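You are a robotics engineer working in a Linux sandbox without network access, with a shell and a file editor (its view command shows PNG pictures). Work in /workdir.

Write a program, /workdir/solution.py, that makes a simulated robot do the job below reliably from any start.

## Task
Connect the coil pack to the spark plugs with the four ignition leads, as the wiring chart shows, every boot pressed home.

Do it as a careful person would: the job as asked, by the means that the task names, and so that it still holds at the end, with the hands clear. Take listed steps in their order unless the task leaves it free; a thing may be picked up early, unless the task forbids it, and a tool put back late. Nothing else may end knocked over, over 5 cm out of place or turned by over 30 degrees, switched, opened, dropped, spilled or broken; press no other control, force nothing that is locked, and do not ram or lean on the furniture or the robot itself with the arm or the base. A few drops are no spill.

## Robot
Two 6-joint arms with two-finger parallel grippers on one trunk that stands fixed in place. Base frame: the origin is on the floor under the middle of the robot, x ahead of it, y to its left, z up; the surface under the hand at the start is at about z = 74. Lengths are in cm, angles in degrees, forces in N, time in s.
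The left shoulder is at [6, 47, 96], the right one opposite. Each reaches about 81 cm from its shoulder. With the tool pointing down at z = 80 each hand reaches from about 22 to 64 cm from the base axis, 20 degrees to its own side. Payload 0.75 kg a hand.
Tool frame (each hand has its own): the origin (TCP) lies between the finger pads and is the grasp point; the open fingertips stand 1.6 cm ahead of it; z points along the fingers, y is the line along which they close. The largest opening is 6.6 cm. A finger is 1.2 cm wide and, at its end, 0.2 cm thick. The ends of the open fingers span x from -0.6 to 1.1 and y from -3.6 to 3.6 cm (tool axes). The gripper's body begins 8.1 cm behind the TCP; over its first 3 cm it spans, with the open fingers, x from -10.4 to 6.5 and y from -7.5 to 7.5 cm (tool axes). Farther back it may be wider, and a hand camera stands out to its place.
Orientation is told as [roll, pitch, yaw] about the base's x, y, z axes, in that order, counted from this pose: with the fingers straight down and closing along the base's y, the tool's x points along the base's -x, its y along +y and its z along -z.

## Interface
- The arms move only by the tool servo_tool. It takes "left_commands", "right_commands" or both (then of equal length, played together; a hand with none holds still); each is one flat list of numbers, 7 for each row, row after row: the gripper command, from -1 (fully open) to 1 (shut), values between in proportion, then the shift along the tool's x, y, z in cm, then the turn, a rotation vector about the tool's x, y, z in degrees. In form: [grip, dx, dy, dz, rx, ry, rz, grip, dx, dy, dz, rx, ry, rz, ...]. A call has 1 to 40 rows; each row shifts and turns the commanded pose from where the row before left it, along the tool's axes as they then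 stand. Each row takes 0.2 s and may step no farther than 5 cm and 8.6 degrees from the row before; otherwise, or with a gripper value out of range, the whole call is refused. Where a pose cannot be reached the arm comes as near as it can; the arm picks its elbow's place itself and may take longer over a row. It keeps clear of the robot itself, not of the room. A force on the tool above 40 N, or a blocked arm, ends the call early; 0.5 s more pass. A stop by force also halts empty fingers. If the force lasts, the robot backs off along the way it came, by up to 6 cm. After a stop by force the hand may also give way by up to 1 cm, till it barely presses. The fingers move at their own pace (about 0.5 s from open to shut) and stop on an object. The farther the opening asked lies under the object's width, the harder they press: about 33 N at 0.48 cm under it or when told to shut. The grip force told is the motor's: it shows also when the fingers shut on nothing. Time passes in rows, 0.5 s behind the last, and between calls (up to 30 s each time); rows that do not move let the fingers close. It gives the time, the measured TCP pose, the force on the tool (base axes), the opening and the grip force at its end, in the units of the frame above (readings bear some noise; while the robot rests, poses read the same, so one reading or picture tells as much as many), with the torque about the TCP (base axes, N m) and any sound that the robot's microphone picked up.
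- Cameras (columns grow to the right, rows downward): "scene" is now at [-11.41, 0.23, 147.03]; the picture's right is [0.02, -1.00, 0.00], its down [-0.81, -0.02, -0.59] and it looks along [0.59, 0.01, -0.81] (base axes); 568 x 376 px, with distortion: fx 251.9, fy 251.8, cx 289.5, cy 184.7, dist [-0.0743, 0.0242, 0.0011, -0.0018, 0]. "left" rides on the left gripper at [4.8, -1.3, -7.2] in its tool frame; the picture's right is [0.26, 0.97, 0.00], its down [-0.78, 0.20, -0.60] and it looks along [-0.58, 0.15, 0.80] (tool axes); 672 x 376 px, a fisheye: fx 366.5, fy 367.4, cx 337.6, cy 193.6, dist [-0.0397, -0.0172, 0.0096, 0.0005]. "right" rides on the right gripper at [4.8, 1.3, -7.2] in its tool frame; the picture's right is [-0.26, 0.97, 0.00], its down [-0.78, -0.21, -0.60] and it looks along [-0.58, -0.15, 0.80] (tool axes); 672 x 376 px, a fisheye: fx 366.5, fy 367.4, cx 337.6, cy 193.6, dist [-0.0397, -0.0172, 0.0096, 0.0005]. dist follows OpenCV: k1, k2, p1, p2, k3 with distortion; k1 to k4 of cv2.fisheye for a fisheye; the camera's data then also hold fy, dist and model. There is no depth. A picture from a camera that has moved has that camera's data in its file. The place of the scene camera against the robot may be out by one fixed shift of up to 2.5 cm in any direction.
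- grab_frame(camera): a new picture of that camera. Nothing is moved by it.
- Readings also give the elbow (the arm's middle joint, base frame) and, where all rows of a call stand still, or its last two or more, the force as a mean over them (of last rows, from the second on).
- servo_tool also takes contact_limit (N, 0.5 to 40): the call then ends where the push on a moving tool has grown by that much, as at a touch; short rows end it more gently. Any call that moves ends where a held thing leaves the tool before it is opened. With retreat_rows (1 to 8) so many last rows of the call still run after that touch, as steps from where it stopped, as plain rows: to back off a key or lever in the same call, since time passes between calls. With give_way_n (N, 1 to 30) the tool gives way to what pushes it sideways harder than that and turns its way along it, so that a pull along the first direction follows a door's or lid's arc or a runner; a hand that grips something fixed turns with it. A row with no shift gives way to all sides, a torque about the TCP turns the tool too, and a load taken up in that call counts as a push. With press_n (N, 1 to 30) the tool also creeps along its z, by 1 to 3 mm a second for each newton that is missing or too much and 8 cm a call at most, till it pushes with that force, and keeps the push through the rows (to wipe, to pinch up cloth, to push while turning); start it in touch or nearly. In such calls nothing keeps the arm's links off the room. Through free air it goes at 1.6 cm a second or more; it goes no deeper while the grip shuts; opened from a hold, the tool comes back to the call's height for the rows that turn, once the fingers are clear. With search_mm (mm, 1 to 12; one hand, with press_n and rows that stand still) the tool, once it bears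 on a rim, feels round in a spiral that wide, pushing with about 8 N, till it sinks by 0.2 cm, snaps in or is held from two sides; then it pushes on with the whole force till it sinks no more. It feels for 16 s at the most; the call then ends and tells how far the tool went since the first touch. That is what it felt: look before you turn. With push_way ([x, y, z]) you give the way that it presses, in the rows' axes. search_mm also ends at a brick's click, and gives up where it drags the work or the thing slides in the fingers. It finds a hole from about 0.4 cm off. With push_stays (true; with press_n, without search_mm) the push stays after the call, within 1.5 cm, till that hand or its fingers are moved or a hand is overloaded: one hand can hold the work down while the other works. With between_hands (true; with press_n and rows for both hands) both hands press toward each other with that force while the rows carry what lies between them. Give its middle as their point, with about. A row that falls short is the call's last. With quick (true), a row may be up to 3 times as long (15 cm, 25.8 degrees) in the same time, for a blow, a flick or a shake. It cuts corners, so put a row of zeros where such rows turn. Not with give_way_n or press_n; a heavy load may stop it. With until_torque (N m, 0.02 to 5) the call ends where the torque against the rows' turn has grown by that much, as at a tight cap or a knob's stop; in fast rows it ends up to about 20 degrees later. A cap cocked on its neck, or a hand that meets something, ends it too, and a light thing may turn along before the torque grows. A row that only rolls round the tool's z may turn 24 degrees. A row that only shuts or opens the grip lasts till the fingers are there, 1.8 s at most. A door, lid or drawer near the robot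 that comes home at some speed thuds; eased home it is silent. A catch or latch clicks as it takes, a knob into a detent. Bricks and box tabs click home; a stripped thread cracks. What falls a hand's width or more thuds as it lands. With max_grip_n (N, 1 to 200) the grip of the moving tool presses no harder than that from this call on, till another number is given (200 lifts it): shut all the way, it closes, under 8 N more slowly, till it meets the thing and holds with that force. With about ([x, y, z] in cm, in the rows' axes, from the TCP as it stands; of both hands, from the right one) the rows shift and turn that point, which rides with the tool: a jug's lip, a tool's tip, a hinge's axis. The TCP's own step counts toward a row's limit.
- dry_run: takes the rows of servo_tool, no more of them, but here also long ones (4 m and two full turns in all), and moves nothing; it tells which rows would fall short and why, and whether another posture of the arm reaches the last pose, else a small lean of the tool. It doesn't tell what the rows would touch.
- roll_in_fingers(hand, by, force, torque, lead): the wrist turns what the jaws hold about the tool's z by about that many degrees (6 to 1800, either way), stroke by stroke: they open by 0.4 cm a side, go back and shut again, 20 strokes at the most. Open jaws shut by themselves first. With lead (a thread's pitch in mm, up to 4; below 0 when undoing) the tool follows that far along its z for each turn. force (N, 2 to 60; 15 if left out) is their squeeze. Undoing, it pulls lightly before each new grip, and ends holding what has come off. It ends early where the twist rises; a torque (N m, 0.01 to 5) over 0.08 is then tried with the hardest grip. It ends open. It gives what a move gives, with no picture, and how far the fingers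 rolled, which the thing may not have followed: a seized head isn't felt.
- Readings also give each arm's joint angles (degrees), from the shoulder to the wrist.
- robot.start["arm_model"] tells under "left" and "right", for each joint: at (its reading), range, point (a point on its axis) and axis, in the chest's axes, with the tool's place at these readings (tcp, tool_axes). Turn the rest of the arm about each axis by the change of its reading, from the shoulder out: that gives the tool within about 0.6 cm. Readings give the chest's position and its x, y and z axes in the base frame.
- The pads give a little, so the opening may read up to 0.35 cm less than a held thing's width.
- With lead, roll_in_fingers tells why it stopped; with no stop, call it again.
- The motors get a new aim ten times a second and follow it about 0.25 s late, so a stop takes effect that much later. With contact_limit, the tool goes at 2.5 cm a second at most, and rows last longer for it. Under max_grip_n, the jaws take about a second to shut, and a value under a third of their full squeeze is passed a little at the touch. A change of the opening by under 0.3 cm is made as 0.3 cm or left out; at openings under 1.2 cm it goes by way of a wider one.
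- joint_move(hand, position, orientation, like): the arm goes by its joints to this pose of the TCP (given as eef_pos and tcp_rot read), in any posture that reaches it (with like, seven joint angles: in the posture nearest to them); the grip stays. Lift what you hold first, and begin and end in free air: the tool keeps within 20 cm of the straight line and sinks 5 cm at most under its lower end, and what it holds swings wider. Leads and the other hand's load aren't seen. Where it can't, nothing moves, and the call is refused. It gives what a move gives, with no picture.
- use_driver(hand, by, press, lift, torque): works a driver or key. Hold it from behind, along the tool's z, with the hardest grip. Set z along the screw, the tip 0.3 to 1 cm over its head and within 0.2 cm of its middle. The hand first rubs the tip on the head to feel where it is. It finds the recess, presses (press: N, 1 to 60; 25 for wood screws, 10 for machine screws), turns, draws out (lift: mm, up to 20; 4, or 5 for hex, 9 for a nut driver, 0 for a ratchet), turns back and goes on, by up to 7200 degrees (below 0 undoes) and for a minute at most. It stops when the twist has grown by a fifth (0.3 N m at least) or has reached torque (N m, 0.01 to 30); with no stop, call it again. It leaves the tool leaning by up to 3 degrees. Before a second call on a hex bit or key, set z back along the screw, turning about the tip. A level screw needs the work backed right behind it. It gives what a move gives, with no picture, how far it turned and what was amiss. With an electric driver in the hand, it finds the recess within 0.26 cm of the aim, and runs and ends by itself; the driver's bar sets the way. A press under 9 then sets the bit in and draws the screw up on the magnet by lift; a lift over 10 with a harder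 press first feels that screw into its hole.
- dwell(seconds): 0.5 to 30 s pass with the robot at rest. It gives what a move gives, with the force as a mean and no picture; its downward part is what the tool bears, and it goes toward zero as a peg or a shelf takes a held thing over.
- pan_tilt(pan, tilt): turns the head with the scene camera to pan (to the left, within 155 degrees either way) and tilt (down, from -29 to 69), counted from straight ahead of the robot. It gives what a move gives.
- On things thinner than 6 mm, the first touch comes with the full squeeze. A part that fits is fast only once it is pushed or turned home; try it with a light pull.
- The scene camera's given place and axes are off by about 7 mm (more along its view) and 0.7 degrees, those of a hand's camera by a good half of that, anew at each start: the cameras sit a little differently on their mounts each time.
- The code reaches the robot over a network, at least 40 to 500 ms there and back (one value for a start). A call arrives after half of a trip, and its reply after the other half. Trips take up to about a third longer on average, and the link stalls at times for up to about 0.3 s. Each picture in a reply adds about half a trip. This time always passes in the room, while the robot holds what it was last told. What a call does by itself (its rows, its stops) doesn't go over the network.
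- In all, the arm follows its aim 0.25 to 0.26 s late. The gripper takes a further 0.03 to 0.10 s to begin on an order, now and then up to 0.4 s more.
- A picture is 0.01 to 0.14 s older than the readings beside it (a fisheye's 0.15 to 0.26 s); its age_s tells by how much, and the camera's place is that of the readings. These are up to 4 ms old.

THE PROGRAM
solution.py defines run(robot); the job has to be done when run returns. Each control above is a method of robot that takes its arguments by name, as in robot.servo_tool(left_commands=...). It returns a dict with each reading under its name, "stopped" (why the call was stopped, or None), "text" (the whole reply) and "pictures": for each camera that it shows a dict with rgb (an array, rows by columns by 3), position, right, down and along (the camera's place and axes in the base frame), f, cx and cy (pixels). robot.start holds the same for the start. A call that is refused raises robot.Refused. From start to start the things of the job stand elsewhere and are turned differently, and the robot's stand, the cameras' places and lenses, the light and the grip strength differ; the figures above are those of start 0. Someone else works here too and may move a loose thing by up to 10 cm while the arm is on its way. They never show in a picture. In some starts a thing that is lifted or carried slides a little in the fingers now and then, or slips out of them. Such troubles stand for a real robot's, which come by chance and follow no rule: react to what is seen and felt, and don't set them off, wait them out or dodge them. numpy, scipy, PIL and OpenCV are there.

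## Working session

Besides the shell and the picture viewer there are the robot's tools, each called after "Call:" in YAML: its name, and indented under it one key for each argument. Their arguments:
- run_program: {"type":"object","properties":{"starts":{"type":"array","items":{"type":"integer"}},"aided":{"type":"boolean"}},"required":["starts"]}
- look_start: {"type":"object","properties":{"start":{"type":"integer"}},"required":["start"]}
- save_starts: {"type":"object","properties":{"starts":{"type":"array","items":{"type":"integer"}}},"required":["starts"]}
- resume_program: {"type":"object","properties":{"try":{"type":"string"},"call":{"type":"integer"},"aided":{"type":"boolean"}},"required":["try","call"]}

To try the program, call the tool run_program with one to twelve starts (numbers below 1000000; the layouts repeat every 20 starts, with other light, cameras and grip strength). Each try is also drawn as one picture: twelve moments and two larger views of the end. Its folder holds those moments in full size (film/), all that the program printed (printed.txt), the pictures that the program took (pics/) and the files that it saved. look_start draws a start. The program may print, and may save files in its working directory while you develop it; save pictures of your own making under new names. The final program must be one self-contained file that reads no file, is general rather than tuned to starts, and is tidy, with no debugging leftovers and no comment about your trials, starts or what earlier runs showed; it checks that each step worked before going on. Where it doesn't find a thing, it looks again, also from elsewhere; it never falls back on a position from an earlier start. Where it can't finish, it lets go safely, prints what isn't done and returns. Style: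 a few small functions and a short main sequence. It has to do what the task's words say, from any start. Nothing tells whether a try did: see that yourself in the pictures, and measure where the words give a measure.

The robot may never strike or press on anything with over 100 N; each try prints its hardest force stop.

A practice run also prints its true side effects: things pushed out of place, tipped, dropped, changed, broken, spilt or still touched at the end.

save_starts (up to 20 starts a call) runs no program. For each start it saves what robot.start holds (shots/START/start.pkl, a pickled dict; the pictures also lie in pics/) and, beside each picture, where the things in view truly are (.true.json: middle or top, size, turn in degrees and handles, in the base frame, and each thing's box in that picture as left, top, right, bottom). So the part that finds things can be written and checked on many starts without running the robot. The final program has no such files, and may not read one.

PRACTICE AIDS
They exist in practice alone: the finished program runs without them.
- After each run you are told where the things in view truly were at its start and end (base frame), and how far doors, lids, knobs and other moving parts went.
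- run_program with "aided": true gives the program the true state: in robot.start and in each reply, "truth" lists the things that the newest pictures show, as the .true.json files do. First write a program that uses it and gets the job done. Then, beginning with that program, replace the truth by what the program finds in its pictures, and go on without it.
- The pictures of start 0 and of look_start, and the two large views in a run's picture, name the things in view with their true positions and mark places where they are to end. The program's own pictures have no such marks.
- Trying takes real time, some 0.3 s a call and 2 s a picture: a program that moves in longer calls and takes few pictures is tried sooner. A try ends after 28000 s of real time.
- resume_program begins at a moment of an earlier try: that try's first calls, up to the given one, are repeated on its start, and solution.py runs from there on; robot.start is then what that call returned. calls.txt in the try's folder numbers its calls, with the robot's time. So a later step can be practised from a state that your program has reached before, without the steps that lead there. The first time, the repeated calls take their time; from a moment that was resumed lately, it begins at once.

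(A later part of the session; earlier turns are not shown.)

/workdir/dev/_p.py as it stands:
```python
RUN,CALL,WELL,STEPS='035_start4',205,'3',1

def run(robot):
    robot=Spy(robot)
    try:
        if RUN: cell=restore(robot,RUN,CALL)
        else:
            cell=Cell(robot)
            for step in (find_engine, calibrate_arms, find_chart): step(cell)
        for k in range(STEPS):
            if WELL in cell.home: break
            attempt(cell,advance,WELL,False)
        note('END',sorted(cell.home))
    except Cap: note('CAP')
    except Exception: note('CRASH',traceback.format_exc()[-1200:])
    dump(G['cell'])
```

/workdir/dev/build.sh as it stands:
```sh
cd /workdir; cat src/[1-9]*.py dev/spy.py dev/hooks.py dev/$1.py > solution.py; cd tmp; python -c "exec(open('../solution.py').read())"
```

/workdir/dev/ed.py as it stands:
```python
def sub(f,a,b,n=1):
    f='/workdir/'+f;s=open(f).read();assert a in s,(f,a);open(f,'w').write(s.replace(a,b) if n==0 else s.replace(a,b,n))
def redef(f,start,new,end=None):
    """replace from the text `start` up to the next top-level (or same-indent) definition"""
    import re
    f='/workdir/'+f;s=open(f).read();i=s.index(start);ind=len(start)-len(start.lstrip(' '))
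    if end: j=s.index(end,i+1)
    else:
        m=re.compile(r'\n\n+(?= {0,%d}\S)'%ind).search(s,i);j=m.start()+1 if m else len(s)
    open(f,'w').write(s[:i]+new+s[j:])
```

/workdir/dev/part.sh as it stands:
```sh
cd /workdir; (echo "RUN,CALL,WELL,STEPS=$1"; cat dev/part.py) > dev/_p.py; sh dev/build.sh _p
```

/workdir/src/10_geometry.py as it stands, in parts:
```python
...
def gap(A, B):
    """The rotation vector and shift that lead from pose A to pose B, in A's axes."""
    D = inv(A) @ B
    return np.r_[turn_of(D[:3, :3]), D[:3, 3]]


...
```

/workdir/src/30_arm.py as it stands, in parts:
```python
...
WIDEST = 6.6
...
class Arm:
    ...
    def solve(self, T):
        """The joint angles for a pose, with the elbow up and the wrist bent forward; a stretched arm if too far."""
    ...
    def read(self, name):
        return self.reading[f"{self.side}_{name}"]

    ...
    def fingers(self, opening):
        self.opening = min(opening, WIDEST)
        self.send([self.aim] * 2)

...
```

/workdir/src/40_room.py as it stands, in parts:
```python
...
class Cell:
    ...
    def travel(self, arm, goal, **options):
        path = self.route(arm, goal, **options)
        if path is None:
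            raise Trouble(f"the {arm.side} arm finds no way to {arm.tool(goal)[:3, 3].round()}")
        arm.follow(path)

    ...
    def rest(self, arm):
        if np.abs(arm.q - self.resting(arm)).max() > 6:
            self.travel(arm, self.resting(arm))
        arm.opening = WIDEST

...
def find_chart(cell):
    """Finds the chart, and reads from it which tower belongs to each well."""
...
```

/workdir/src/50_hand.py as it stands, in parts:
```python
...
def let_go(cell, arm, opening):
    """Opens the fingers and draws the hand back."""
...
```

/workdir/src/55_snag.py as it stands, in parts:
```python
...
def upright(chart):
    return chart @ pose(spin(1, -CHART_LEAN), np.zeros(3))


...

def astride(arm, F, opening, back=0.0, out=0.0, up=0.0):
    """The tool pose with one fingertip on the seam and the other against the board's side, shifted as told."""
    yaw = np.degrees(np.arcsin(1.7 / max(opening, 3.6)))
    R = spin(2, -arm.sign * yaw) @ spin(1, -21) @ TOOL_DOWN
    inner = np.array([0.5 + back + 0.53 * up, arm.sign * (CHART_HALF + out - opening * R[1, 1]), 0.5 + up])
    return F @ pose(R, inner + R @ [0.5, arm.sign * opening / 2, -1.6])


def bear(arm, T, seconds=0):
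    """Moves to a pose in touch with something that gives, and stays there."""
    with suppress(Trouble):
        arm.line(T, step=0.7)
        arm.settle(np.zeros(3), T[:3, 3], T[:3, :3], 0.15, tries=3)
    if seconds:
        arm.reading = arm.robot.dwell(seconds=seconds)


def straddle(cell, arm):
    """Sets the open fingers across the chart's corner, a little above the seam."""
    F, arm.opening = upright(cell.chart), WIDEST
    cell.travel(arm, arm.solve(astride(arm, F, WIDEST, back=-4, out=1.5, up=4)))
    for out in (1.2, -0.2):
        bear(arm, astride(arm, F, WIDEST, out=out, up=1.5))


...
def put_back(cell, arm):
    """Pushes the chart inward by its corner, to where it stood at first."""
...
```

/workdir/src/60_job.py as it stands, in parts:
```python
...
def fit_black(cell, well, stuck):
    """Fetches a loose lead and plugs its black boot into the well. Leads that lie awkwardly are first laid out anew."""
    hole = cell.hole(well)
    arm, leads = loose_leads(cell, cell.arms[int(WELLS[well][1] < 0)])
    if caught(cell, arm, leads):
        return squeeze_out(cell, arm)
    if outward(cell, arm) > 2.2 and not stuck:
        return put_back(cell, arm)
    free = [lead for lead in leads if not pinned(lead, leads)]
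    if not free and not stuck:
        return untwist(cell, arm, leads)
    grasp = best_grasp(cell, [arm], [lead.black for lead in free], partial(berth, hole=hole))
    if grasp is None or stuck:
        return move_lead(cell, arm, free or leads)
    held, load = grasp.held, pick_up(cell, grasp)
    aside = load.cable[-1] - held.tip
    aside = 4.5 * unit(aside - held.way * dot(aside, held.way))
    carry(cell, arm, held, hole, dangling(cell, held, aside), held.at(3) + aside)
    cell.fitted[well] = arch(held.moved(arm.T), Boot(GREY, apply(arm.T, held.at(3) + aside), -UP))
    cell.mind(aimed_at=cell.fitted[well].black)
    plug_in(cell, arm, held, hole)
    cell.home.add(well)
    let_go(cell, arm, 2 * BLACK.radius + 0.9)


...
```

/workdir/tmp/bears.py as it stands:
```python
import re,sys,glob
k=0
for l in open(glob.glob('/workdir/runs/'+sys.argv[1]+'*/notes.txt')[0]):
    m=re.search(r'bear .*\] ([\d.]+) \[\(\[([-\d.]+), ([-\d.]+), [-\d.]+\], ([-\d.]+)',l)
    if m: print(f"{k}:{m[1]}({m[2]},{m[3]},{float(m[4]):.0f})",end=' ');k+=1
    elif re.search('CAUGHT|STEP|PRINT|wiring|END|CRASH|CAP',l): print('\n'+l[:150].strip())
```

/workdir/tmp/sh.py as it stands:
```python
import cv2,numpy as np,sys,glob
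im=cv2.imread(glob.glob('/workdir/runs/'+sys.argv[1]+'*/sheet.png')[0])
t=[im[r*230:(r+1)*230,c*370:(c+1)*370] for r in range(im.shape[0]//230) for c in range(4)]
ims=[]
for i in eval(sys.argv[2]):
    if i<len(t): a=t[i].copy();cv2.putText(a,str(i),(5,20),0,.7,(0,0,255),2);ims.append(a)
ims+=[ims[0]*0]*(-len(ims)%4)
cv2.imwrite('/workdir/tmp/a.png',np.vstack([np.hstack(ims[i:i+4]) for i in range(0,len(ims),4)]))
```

View /workdir/tmp/a.png

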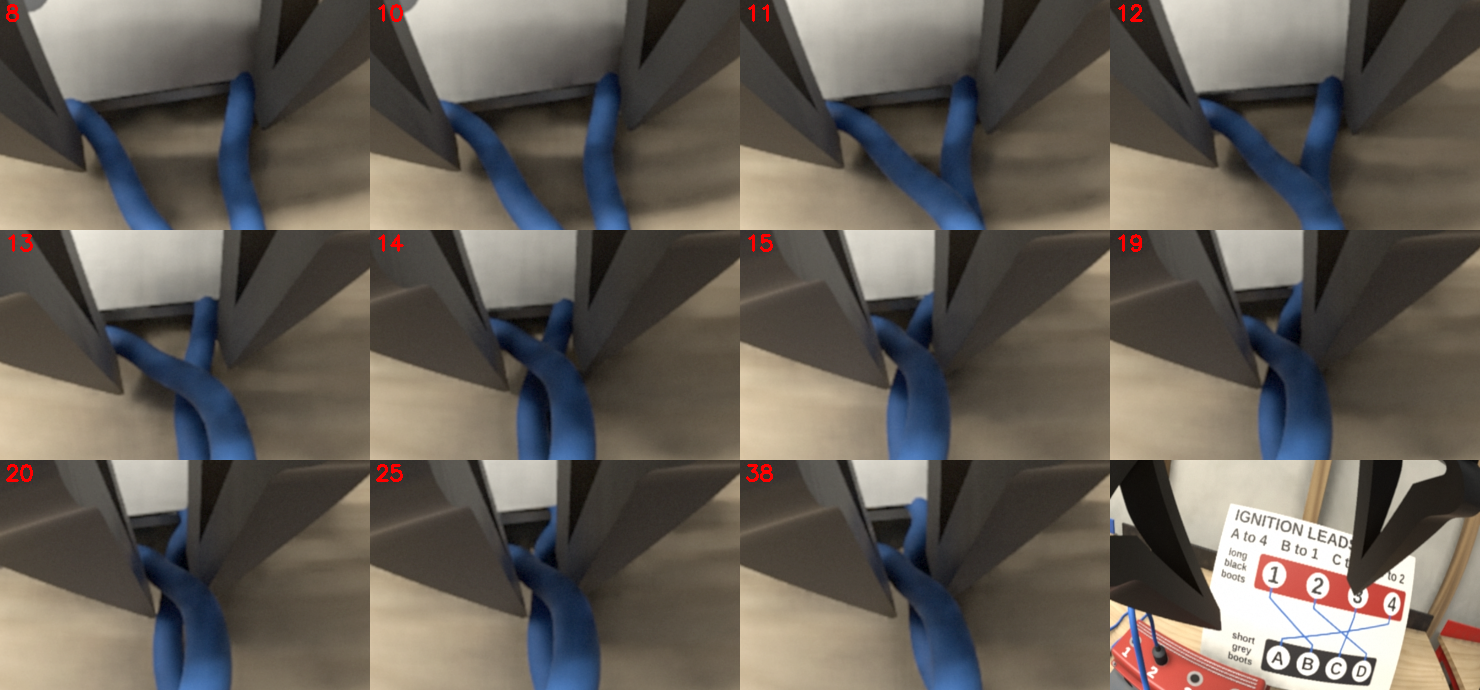

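```bash
cd /workdir && python - <<'E'
s=open('src/55_snag.py').read()
i=s.index('def straddle')
s=s[:i]+'''def straddle(cell, arm, height):
    """Sets the open fingers across the chart's corner, that high over the table."""
    F, arm.opening = upright(cell.chart), WIDEST
    cell.travel(arm, arm.solve(astride(arm, F, WIDEST, back=-4, out=1.5, up=4)))
    for out, up in ((1.2, 1.5), (-0.2, 1.5), (-0.2, height)):
        bear(arm, astride(arm, F, WIDEST, out=out, up=up))


def leave_chart(cell, arm):
    let_go(cell, arm, arm.read("width") + 1.5)
    cell.rest(arm)
    find_chart(cell)


def outward(cell, arm):
    """How far the chart stands from its first place, toward this hand's side."""
    return arm.sign * gap(cell.chart_home, cell.chart)[4]


def slide_chart(cell, arm, out, height):
    """Slides the chart by its corner to that far outward of its first place. Outward it goes by the caught cable."""
    straddle(cell, arm, height)
    bear(arm, astride(arm, upright(cell.chart_home), WIDEST, out=out, up=height))
    leave_chart(cell, arm)


def squeeze_out(cell, arm):
    """Pinches across the chart's corner, which makes the cable creep along the seam; rocks where it stalls.
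    The chart springs inward as the cable comes out, so it is first drawn outward."""
    if outward(cell, arm) < 4:
        slide_chart(cell, arm, 8, 0)
    straddle(cell, arm, 0)
    width, narrowest, stalls = WIDEST, WIDEST, 0
    while stalls < 18:
        bear(arm, astride(arm, upright(cell.chart), width, 0.7 - 0.5 * (stalls in (9, 11, 13, 15)), out=-0.3))
        with suppress(Trouble):
            arm.fingers(narrowest - 1.2 if narrowest > 2.4 else 0)
        arm.reading = cell.robot.dwell(seconds=5)
        width = arm.read("width")
        narrowest, stalls = (width, 0) if width < narrowest - 0.08 else (narrowest, stalls + 1)
    leave_chart(cell, arm)
'''
s=s.replace('''def bear(arm, T, seconds=0):
    """Moves to a pose in touch with something that gives, and stays there."""''','''def bear(arm, T):
    """Moves to a pose in touch with something that gives."""''').replace('''    if seconds:
        arm.reading = arm.robot.dwell(seconds=seconds)
''','')
open('src/55_snag.py','w').write(s)
exec(open('dev/ed.py').read())
sub('src/60_job.py','return put_back(cell, arm)','return slide_chart(cell, arm, 0, 1.5)')
E
sh dev/part.sh "'035_start4',205,'3',1"
```

```text
(no output)
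```

Call:
resume_program:
  try: "035_start4"
  call: 205
  aided: true

```text
start 4: the program ran to its end; ended at 949 s after 262 calls; force stops 0; side effects: none; picture: runs/054_start4/film.png
truly, at the start (base frame, cm): blue ignition lead middle [57.9, 30.0, 74.6]; long black boot middle [44.9, 33.8, 75.3], turned -96.0 degrees; short grey boot middle [46.3, 28.8, 74.8], turned -96.0 degrees; blue ignition lead middle [59.2, 18.0, 74.6]; long black boot middle [45.9, 20.8, 75.3], turned -92.0 degrees; short grey boot middle [47.6, 16.0, 74.8], turned -92.0 degrees; blue ignition lead middle [57.4, -31.1, 74.8]; long black boot middle [44.3, -27.9, 75.3], turned -94.0 degrees; short grey boot middle [45.8, -32.8, 74.8], turned -93.0 degrees; blue ignition lead middle [45.3, -45.7, 74.6]; long black boot middle [32.3, -42.1, 75.3], turned -95.0 degrees; short grey boot middle [33.7, -47.0, 74.8], turned -95.0 degrees
truly, at the end (base frame, cm): blue ignition lead middle [46.9, -6.6, 92.4]; long black boot middle [53.0, -1.5, 80.2], turned -120.0 degrees; short grey boot middle [40.5, -10.4, 80.8], turned -118.0 degrees; blue ignition lead middle [59.2, 18.0, 74.6]; long black boot middle [45.9, 20.8, 75.3], turned -92.0 degrees; short grey boot middle [47.6, 16.0, 74.8], turned -92.0 degrees; blue ignition lead middle [54.7, -41.1, 74.8]; long black boot middle [41.5, -42.1, 75.3], turned -79.0 degrees; short grey boot middle [43.5, -44.0, 74.9], turned -90.0 degrees; blue ignition lead middle [45.0, -47.7, 74.6]; long black boot middle [32.5, -42.2, 75.3], turned -106.0 degrees; short grey boot middle [33.7, -46.8, 74.9], turned -106.0 degrees
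```

```bash
cd /workdir && python tmp/bears.py 054 | sed -E 's/([0-9]*[1-46-9]:[0-9.]+)\([^)]*\)/\1/g'
```

```text
#205 t0 c1 STEP 3 False ['2', 'D']

#245 t539 c23  CAUGHT
0:6.61(74.6,-15.3,-97) 1:6.61 2:6.61 3:6.61 
#282 t610 c25 wiring {'1': 'B', '2': 'D', '3': 'C', '4': 'A'} 16 engine [53.04 -4.75] chart [ 61.29 -21.75] -6.0
4:6.61 5:6.61(71.3,-22.8,-94) 6:6.57 7:6.57 8:5.51 9:4.29 10:3.69(71.8,-21.9,-95) 11:2.51 12:1.33 13:0.61 14:0.57 15:0.61(71.0,-22.4,-94) 16:0.61 17:0.61 18:0.61 19:0.61 20:0.61(71.2,-22.4,-94) 21:0.61 22:0.61 23:0.57 24:0.57 25:0.57(70.7,-22.4,-92) 26:0.57 27:0.57 28:0.57 29:0.57 30:0.57(70.3,-22.4,-92) 
#467 t949 c28 wiring {'1': 'B', '2': 'D', '3': 'C', '4': 'A'} 19 engine [53.04 -4.75] chart [ 61.36 -21.99] -1.0

#467 t949 c28 END ['2', 'D']
```

```bash
cd /workdir && python tmp/sh.py 054 "[2,3,4,5,6,7,8,9,10,11,12,30]"
```

```text
(no output)
```

View /workdir/tmp/a.png

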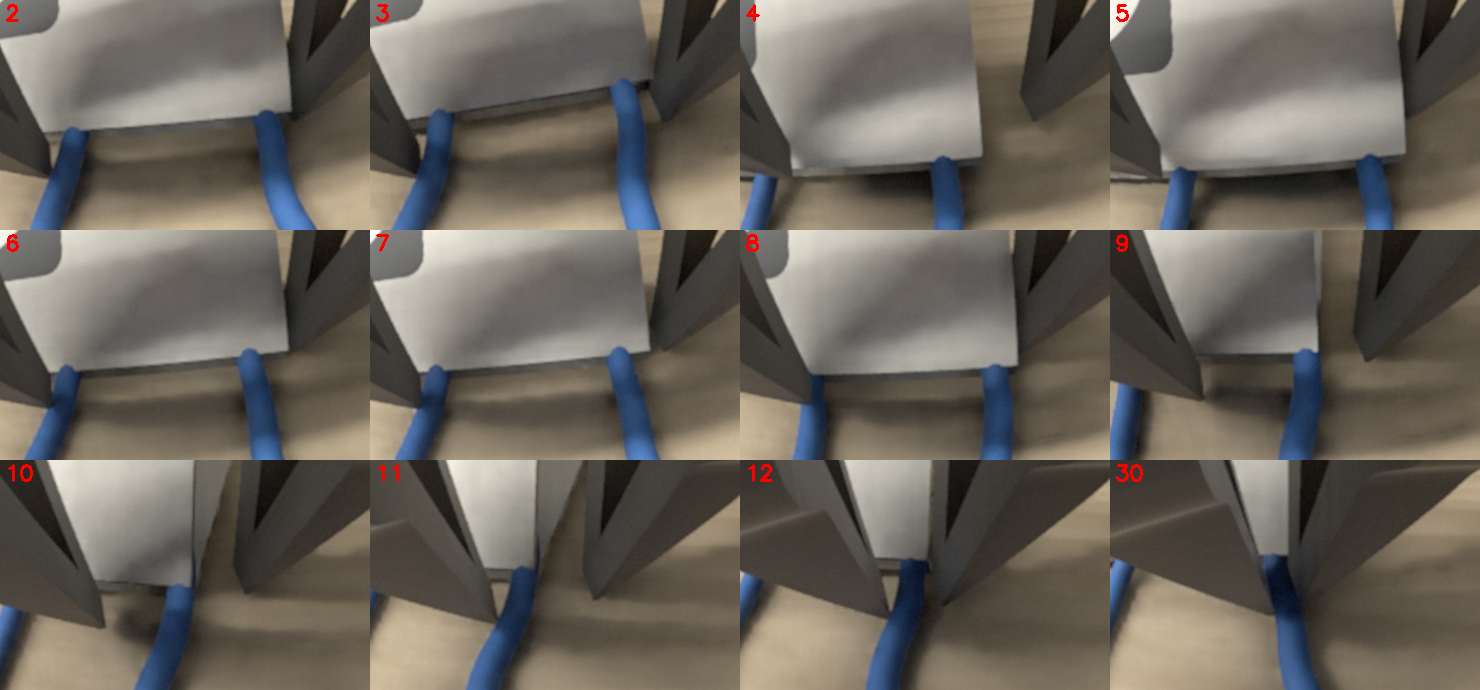

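```bash
cd /workdir && python - <<'E'
s=open('src/55_snag.py').read()
i=s.index('def slide_chart')
s=s[:i]+'''def squeeze_out(cell, arm):
    """Pinches across the chart's corner, which makes the cable creep along the seam; rocks where it stalls.
    The chart springs inward as the cable comes out, so it is first drawn outward by the cable."""
    F, out = upright(cell.chart), max(8 - outward(cell, arm), 0)
    straddle(cell, arm, 0)
    bear(arm, astride(arm, F, WIDEST, out=out, swing=0.5 * out))
    width, narrowest, stalls = WIDEST, WIDEST, 0
    while stalls < 18:
        bear(arm, astride(arm, F, width, 0.9 - 0.5 * (stalls in (9, 11, 13, 15)), out, swing=0.5 * out))
        with suppress(Trouble):
            arm.fingers(narrowest - 1.2 if narrowest > 2.4 else 0)
        arm.reading = cell.robot.dwell(seconds=4)
        width = arm.read("width")
        narrowest, stalls = (width, 0) if width < narrowest - 0.08 else (narrowest, stalls + 1)
    leave_chart(cell, arm)


def put_back(cell, arm):
    """Pushes the chart inward by its corner, to where it stood at first."""
    straddle(cell, arm, 1.5)
    bear(arm, astride(arm, upright(cell.chart_home), WIDEST, up=1.5))
    leave_chart(cell, arm)
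'''
s=s.replace('out=0.0, up=0.0):','out=0.0, up=0.0, swing=0.0):').replace('max(opening, 3.6)))','max(opening, 3.6))) + swing')
open('src/55_snag.py','w').write(s)
exec(open('dev/ed.py').read())
sub('src/60_job.py','return slide_chart(cell, arm, 0, 1.5)','return put_back(cell, arm)')
E
sh dev/part.sh "'035_start4',205,'3',1"
```

```text
(no output)
```

Call:
resume_program:
  try: "035_start4"
  call: 205
  aided: true

```text
start 4: the program ran to its end; ended at 1677 s after 725 calls; force stops 0; side effects: none; picture: runs/055_start4/film.png
truly, at the start (base frame, cm): blue ignition lead middle [57.9, 30.0, 74.6]; long black boot middle [44.9, 33.8, 75.3], turned -96.0 degrees; short grey boot middle [46.3, 28.8, 74.8], turned -96.0 degrees; blue ignition lead middle [59.2, 18.0, 74.6]; long black boot middle [45.9, 20.8, 75.3], turned -92.0 degrees; short grey boot middle [47.6, 16.0, 74.8], turned -92.0 degrees; blue ignition lead middle [57.4, -31.1, 74.8]; long black boot middle [44.3, -27.9, 75.3], turned -94.0 degrees; short grey boot middle [45.8, -32.8, 74.8], turned -93.0 degrees; blue ignition lead middle [45.3, -45.7, 74.6]; long black boot middle [32.3, -42.1, 75.3], turned -95.0 degrees; short grey boot middle [33.7, -47.0, 74.8], turned -95.0 degrees
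truly, at the end (base frame, cm): blue ignition lead middle [46.9, -6.6, 92.4]; long black boot middle [53.0, -1.5, 80.2], turned -120.0 degrees; short grey boot middle [40.5, -10.4, 80.8], turned -118.0 degrees; blue ignition lead middle [59.2, 18.0, 74.6]; long black boot middle [45.9, 20.8, 75.3], turned -92.0 degrees; short grey boot middle [47.6, 16.0, 74.8], turned -92.0 degrees; blue ignition lead middle [57.2, -43.3, 74.9]; long black boot middle [45.3, -45.0, 75.1], turned -96.0 degrees; short grey boot middle [45.8, -47.2, 74.9], turned -80.0 degrees; blue ignition lead middle [44.1, -50.6, 74.6]; long black boot middle [33.4, -42.1, 75.3], turned -120.0 degrees; short grey boot middle [33.3, -46.7, 74.9], turned -122.0 degrees
```

```bash
cd /workdir && python tmp/bears.py 055 | sed -E 's/([0-9]*[1-46-9]:[0-9.]+)\([^)]*\)/\1/g'
```

```text
#205 t0 c1 STEP 3 False ['2', 'D']

#245 t548 c24  CAUGHT
0:6.61(74.7,-15.2,-97) 1:6.61 2:6.61 3:6.61 4:6.61 5:5.78(71.5,-21.6,-89) 6:5.17 7:4.6 8:4.1 9:4.1 10:3.88(71.1,-21.8,-87) 11:3.5 12:3.57 13:3.53 14:3.57 15:3.53(70.9,-21.4,-88) 16:3.5 17:3.5 18:3.5 19:3.5 20:3.57(70.5,-21.7,-89) 21:3.57 22:3.72 23:3.61 24:3.69 25:3.27(73.7,-22.6,-95) 26:3.42 27:3.12 28:3.08 29:2.93 30:2.89(75.0,-24.1,-102) 31:2.93 32:2.96 33:2.85 34:2.89 35:2.85(75.4,-24.3,-103) 36:2.85 37:2.93 38:2.89 39:2.89 40:2.89(75.5,-24.3,-103) 41:2.89 42:2.89 43:2.77 44:2.62 45:2.55(75.9,-24.6,-105) 46:2.51 47:2.47 48:2.36 49:2.32 50:1.98(77.6,-26.0,-110) 51:1.63 52:1.6 53:1.6 54:1.6 55:1.6(77.7,-25.7,-110) 56:1.6 57:1.6 58:1.6 59:1.6 60:1.56(77.4,-25.9,-111) 61:1.56 62:1.56 63:1.56 64:1.56 65:1.56(77.6,-25.7,-110) 66:1.56 67:1.56 68:1.56 69:1.56 70:1.56(77.3,-25.9,-111) 71:1.56 72:1.52 73:1.52 74:1.33 75:1.33(77.6,-25.8,-110) 76:1.33 77:1.29 78:1.29 79:1.29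 80:1.29(77.6,-25.8,-110) 81:1.29 82:1.29 83:1.25 84:1.25 85:1.22(77.6,-25.9,-110) 86:1.22 87:1.22 88:1.22 89:1.22 90:1.22(77.7,-25.8,-110) 91:1.22 92:1.22 93:1.22 94:1.22 95:1.22(77.7,-25.8,-110) 96:1.18 97:1.22 98:1.18 99:1.18 100:1.18(77.5,-26.0,-111) 101:1.18 102:1.18 
#930 t1677 c51 wiring {'1': 'B', '2': 'D', '3': 'C', '4': 'A'} 15 engine [53.04 -4.75] chart [ 69.03 -22.31] -20.0

#930 t1677 c51 END ['2', 'D']
```

```bash
cd /workdir; python tmp/sh.py 055 "[3,4,6,8,11,20,25,30,45,51,74,102]"
```

```text
(no output)
```

View /workdir/tmp/a.png

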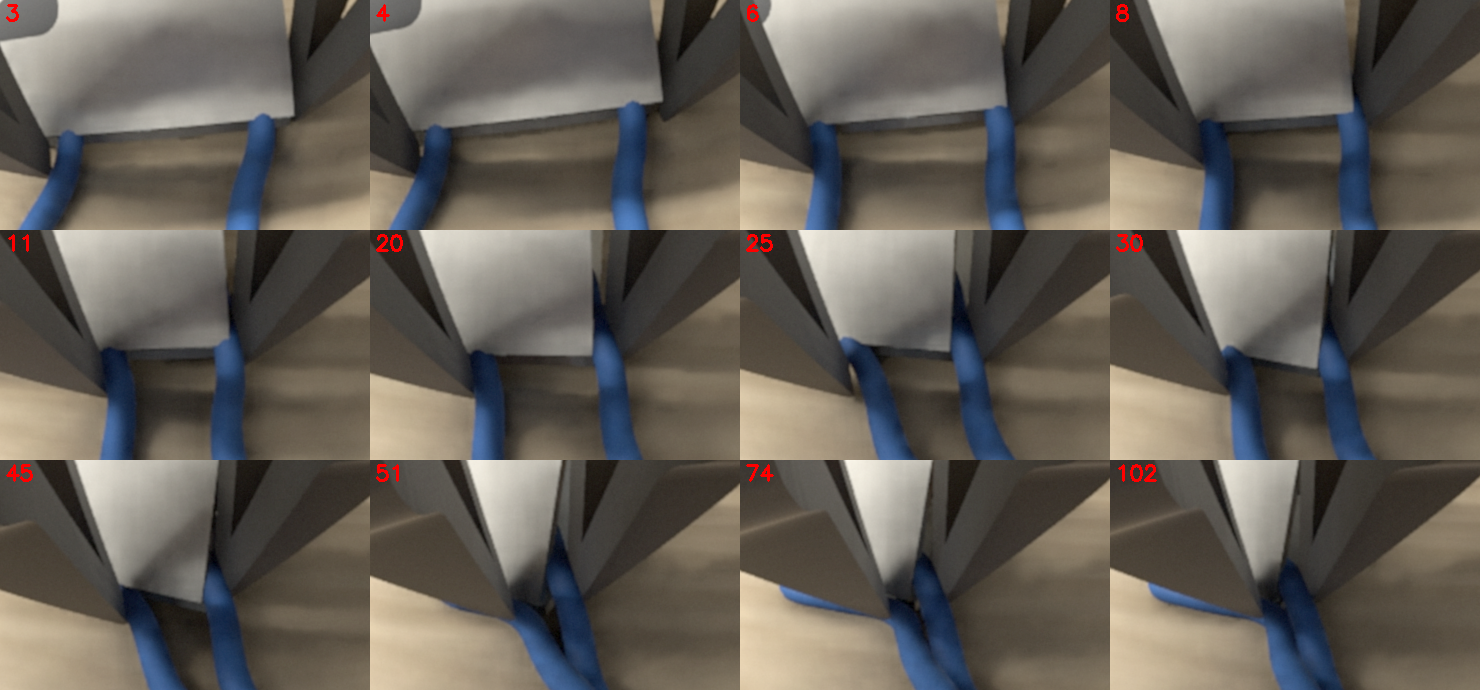

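```bash
cd /workdir && python - <<'E'
exec(open('dev/ed.py').read())
redef('src/55_snag.py','def squeeze_out','''def squeeze(arm, place, back):
    """Shuts the fingers further and lets them work for a while. Place gives the tool's pose for an opening."""
    width = arm.read("width")
    bear(arm, place(width, back))
    with suppress(Trouble):
        arm.fingers(width - 1.2 if width > 2.4 else 0)
    arm.reading = arm.robot.dwell(seconds=4)
    return arm.read("width")


def squeeze_out(cell, arm):
    """Pinches across the chart's corner, which makes the cable creep along the seam, and rocks it out at the end.
    The chart springs inward as the cable comes out, so it is first drawn outward by the cable."""
    out = max(8 - outward(cell, arm), 0)
    place, widths = partial(astride, arm, upright(cell.chart), out=out, swing=0.5 * out), []
    straddle(cell, arm, 0)
    bear(arm, place(WIDEST))
    while len(widths) < 6 or widths[-1] < widths[-6] - 0.1:
        widths.append(squeeze(arm, place, 0.9))
    for back in (0.4, 0.9) * 4:
        if squeeze(arm, place, back) < widths[-1] - 0.3:
            break
    leave_chart(cell, arm)
''')
sub('src/55_snag.py','((1.2, 1.5), (-0.2, 1.5), (-0.2, height))','((1.2, 3), (-0.3, 3), (-0.3, height))')
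sub('src/55_snag.py','back=-4, out=1.5, up=4','back=-4, out=1.5, up=5')
E
sh dev/part.sh "'035_start4',205,'3',3"
```

```text
(no output)
```

Call:
resume_program:
  try: "035_start4"
  call: 205
  aided: true

```text
start 4: the program ran to its end; ended at 1466 s after 547 calls; force stops 0; side effects: none; picture: runs/056_start4/film.png
truly, at the start (base frame, cm): blue ignition lead middle [57.9, 30.0, 74.6]; long black boot middle [44.9, 33.8, 75.3], turned -96.0 degrees; short grey boot middle [46.3, 28.8, 74.8], turned -96.0 degrees; blue ignition lead middle [59.2, 18.0, 74.6]; long black boot middle [45.9, 20.8, 75.3], turned -92.0 degrees; short grey boot middle [47.6, 16.0, 74.8], turned -92.0 degrees; blue ignition lead middle [57.4, -31.1, 74.8]; long black boot middle [44.3, -27.9, 75.3], turned -94.0 degrees; short grey boot middle [45.8, -32.8, 74.8], turned -93.0 degrees; blue ignition lead middle [45.3, -45.7, 74.6]; long black boot middle [32.3, -42.1, 75.3], turned -95.0 degrees; short grey boot middle [33.7, -47.0, 74.8], turned -95.0 degrees
truly, at the end (base frame, cm): blue ignition lead middle [46.9, -6.6, 92.4]; long black boot middle [53.0, -1.5, 80.2], turned -120.0 degrees; short grey boot middle [40.5, -10.4, 80.8], turned -118.0 degrees; blue ignition lead middle [59.2, 18.0, 74.6]; long black boot middle [45.9, 20.8, 75.3], turned -92.0 degrees; short grey boot middle [47.6, 16.0, 74.8], turned -92.0 degrees; blue ignition lead middle [62.3, -45.9, 74.8]; long black boot middle [50.7, -50.3, 75.4], turned -61.0 degrees; short grey boot middle [52.0, -52.8, 74.8], turned -63.0 degrees; blue ignition lead middle [43.0, -50.7, 74.6]; long black boot middle [32.7, -41.7, 75.3], turned -121.0 degrees; short grey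 boot middle [32.3, -46.5, 74.9], turned -124.0 degrees
```

```bash
cd /workdir && python tmp/bears.py 056 | sed -E 's/([0-9]*[1-46-9]:[0-9.]+)\([^)]*\)/\1/g'
```

```text
#205 t0 c1 STEP 3 False ['2', 'D']

#245 t540 c24  CAUGHT
0:6.61(74.5,-15.2,-97) 1:6.61 2:6.54 3:6.61 4:6.61 5:5.66(72.4,-21.0,-93) 6:4.52 7:3.34 8:2.17 9:0.61 10:0.61(72.3,-22.2,-92) 11:0.61 12:0.61 13:0.57 14:0.57 15:0.57(72.1,-21.8,-91) 16:0.57 17:0.57 18:0.57 19:0.57 20:0.57(71.1,-21.6,-91) 21:0.57 
#399 t810 c27 wiring {'1': 'B', '2': 'D', '3': 'C', '4': 'A'} 16 engine [53.04 -4.75] chart [ 62.46 -21.52] -0.0

#399 t810 c27 STEP 3 False ['2', 'D']

#439 t904 c49  CAUGHT
22:6.61 23:6.61 24:6.61 25:6.61(72.4,-21.6,-89) 26:6.61 27:5.62 28:5.66 29:5.93 30:5.81(72.8,-21.4,-88) 31:5.4 32:5.36 33:5.36 34:5.4 35:5.32(73.4,-21.8,-91) 36:5.43 37:4.83 
#556 t1093 c53 wiring {'1': 'B', '2': 'D', '3': 'C', '4': 'A'} 31 engine [53.04 -4.75] chart [ 65.5  -21.07] -6.0

#556 t1093 c53 STEP 3 False ['2', 'D']

#597 t1197 c73  CAUGHT
38:6.57 39:6.61 40:6.61(75.3,-22.2,-95) 41:6.57 42:6.57 43:5.36 44:4.26 45:3.27(75.6,-22.2,-92) 46:2.24 47:0.57 48:0.57 49:0.57 50:0.57(75.2,-22.6,-89) 51:0.57 52:0.57 53:0.53 54:0.57 55:0.57(73.9,-23.6,-86) 56:0.57 57:0.57 58:0.57 59:0.57 60:0.57(74.2,-23.1,-85) 
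#752 t1466 c79 wiring {'1': 'B', '2': 'D', '3': 'C', '4': 'A'} 47 engine [53.04 -4.75] chart [ 64.87 -23.59] 6.0

#752 t1466 c79 END ['2', 'D']
```

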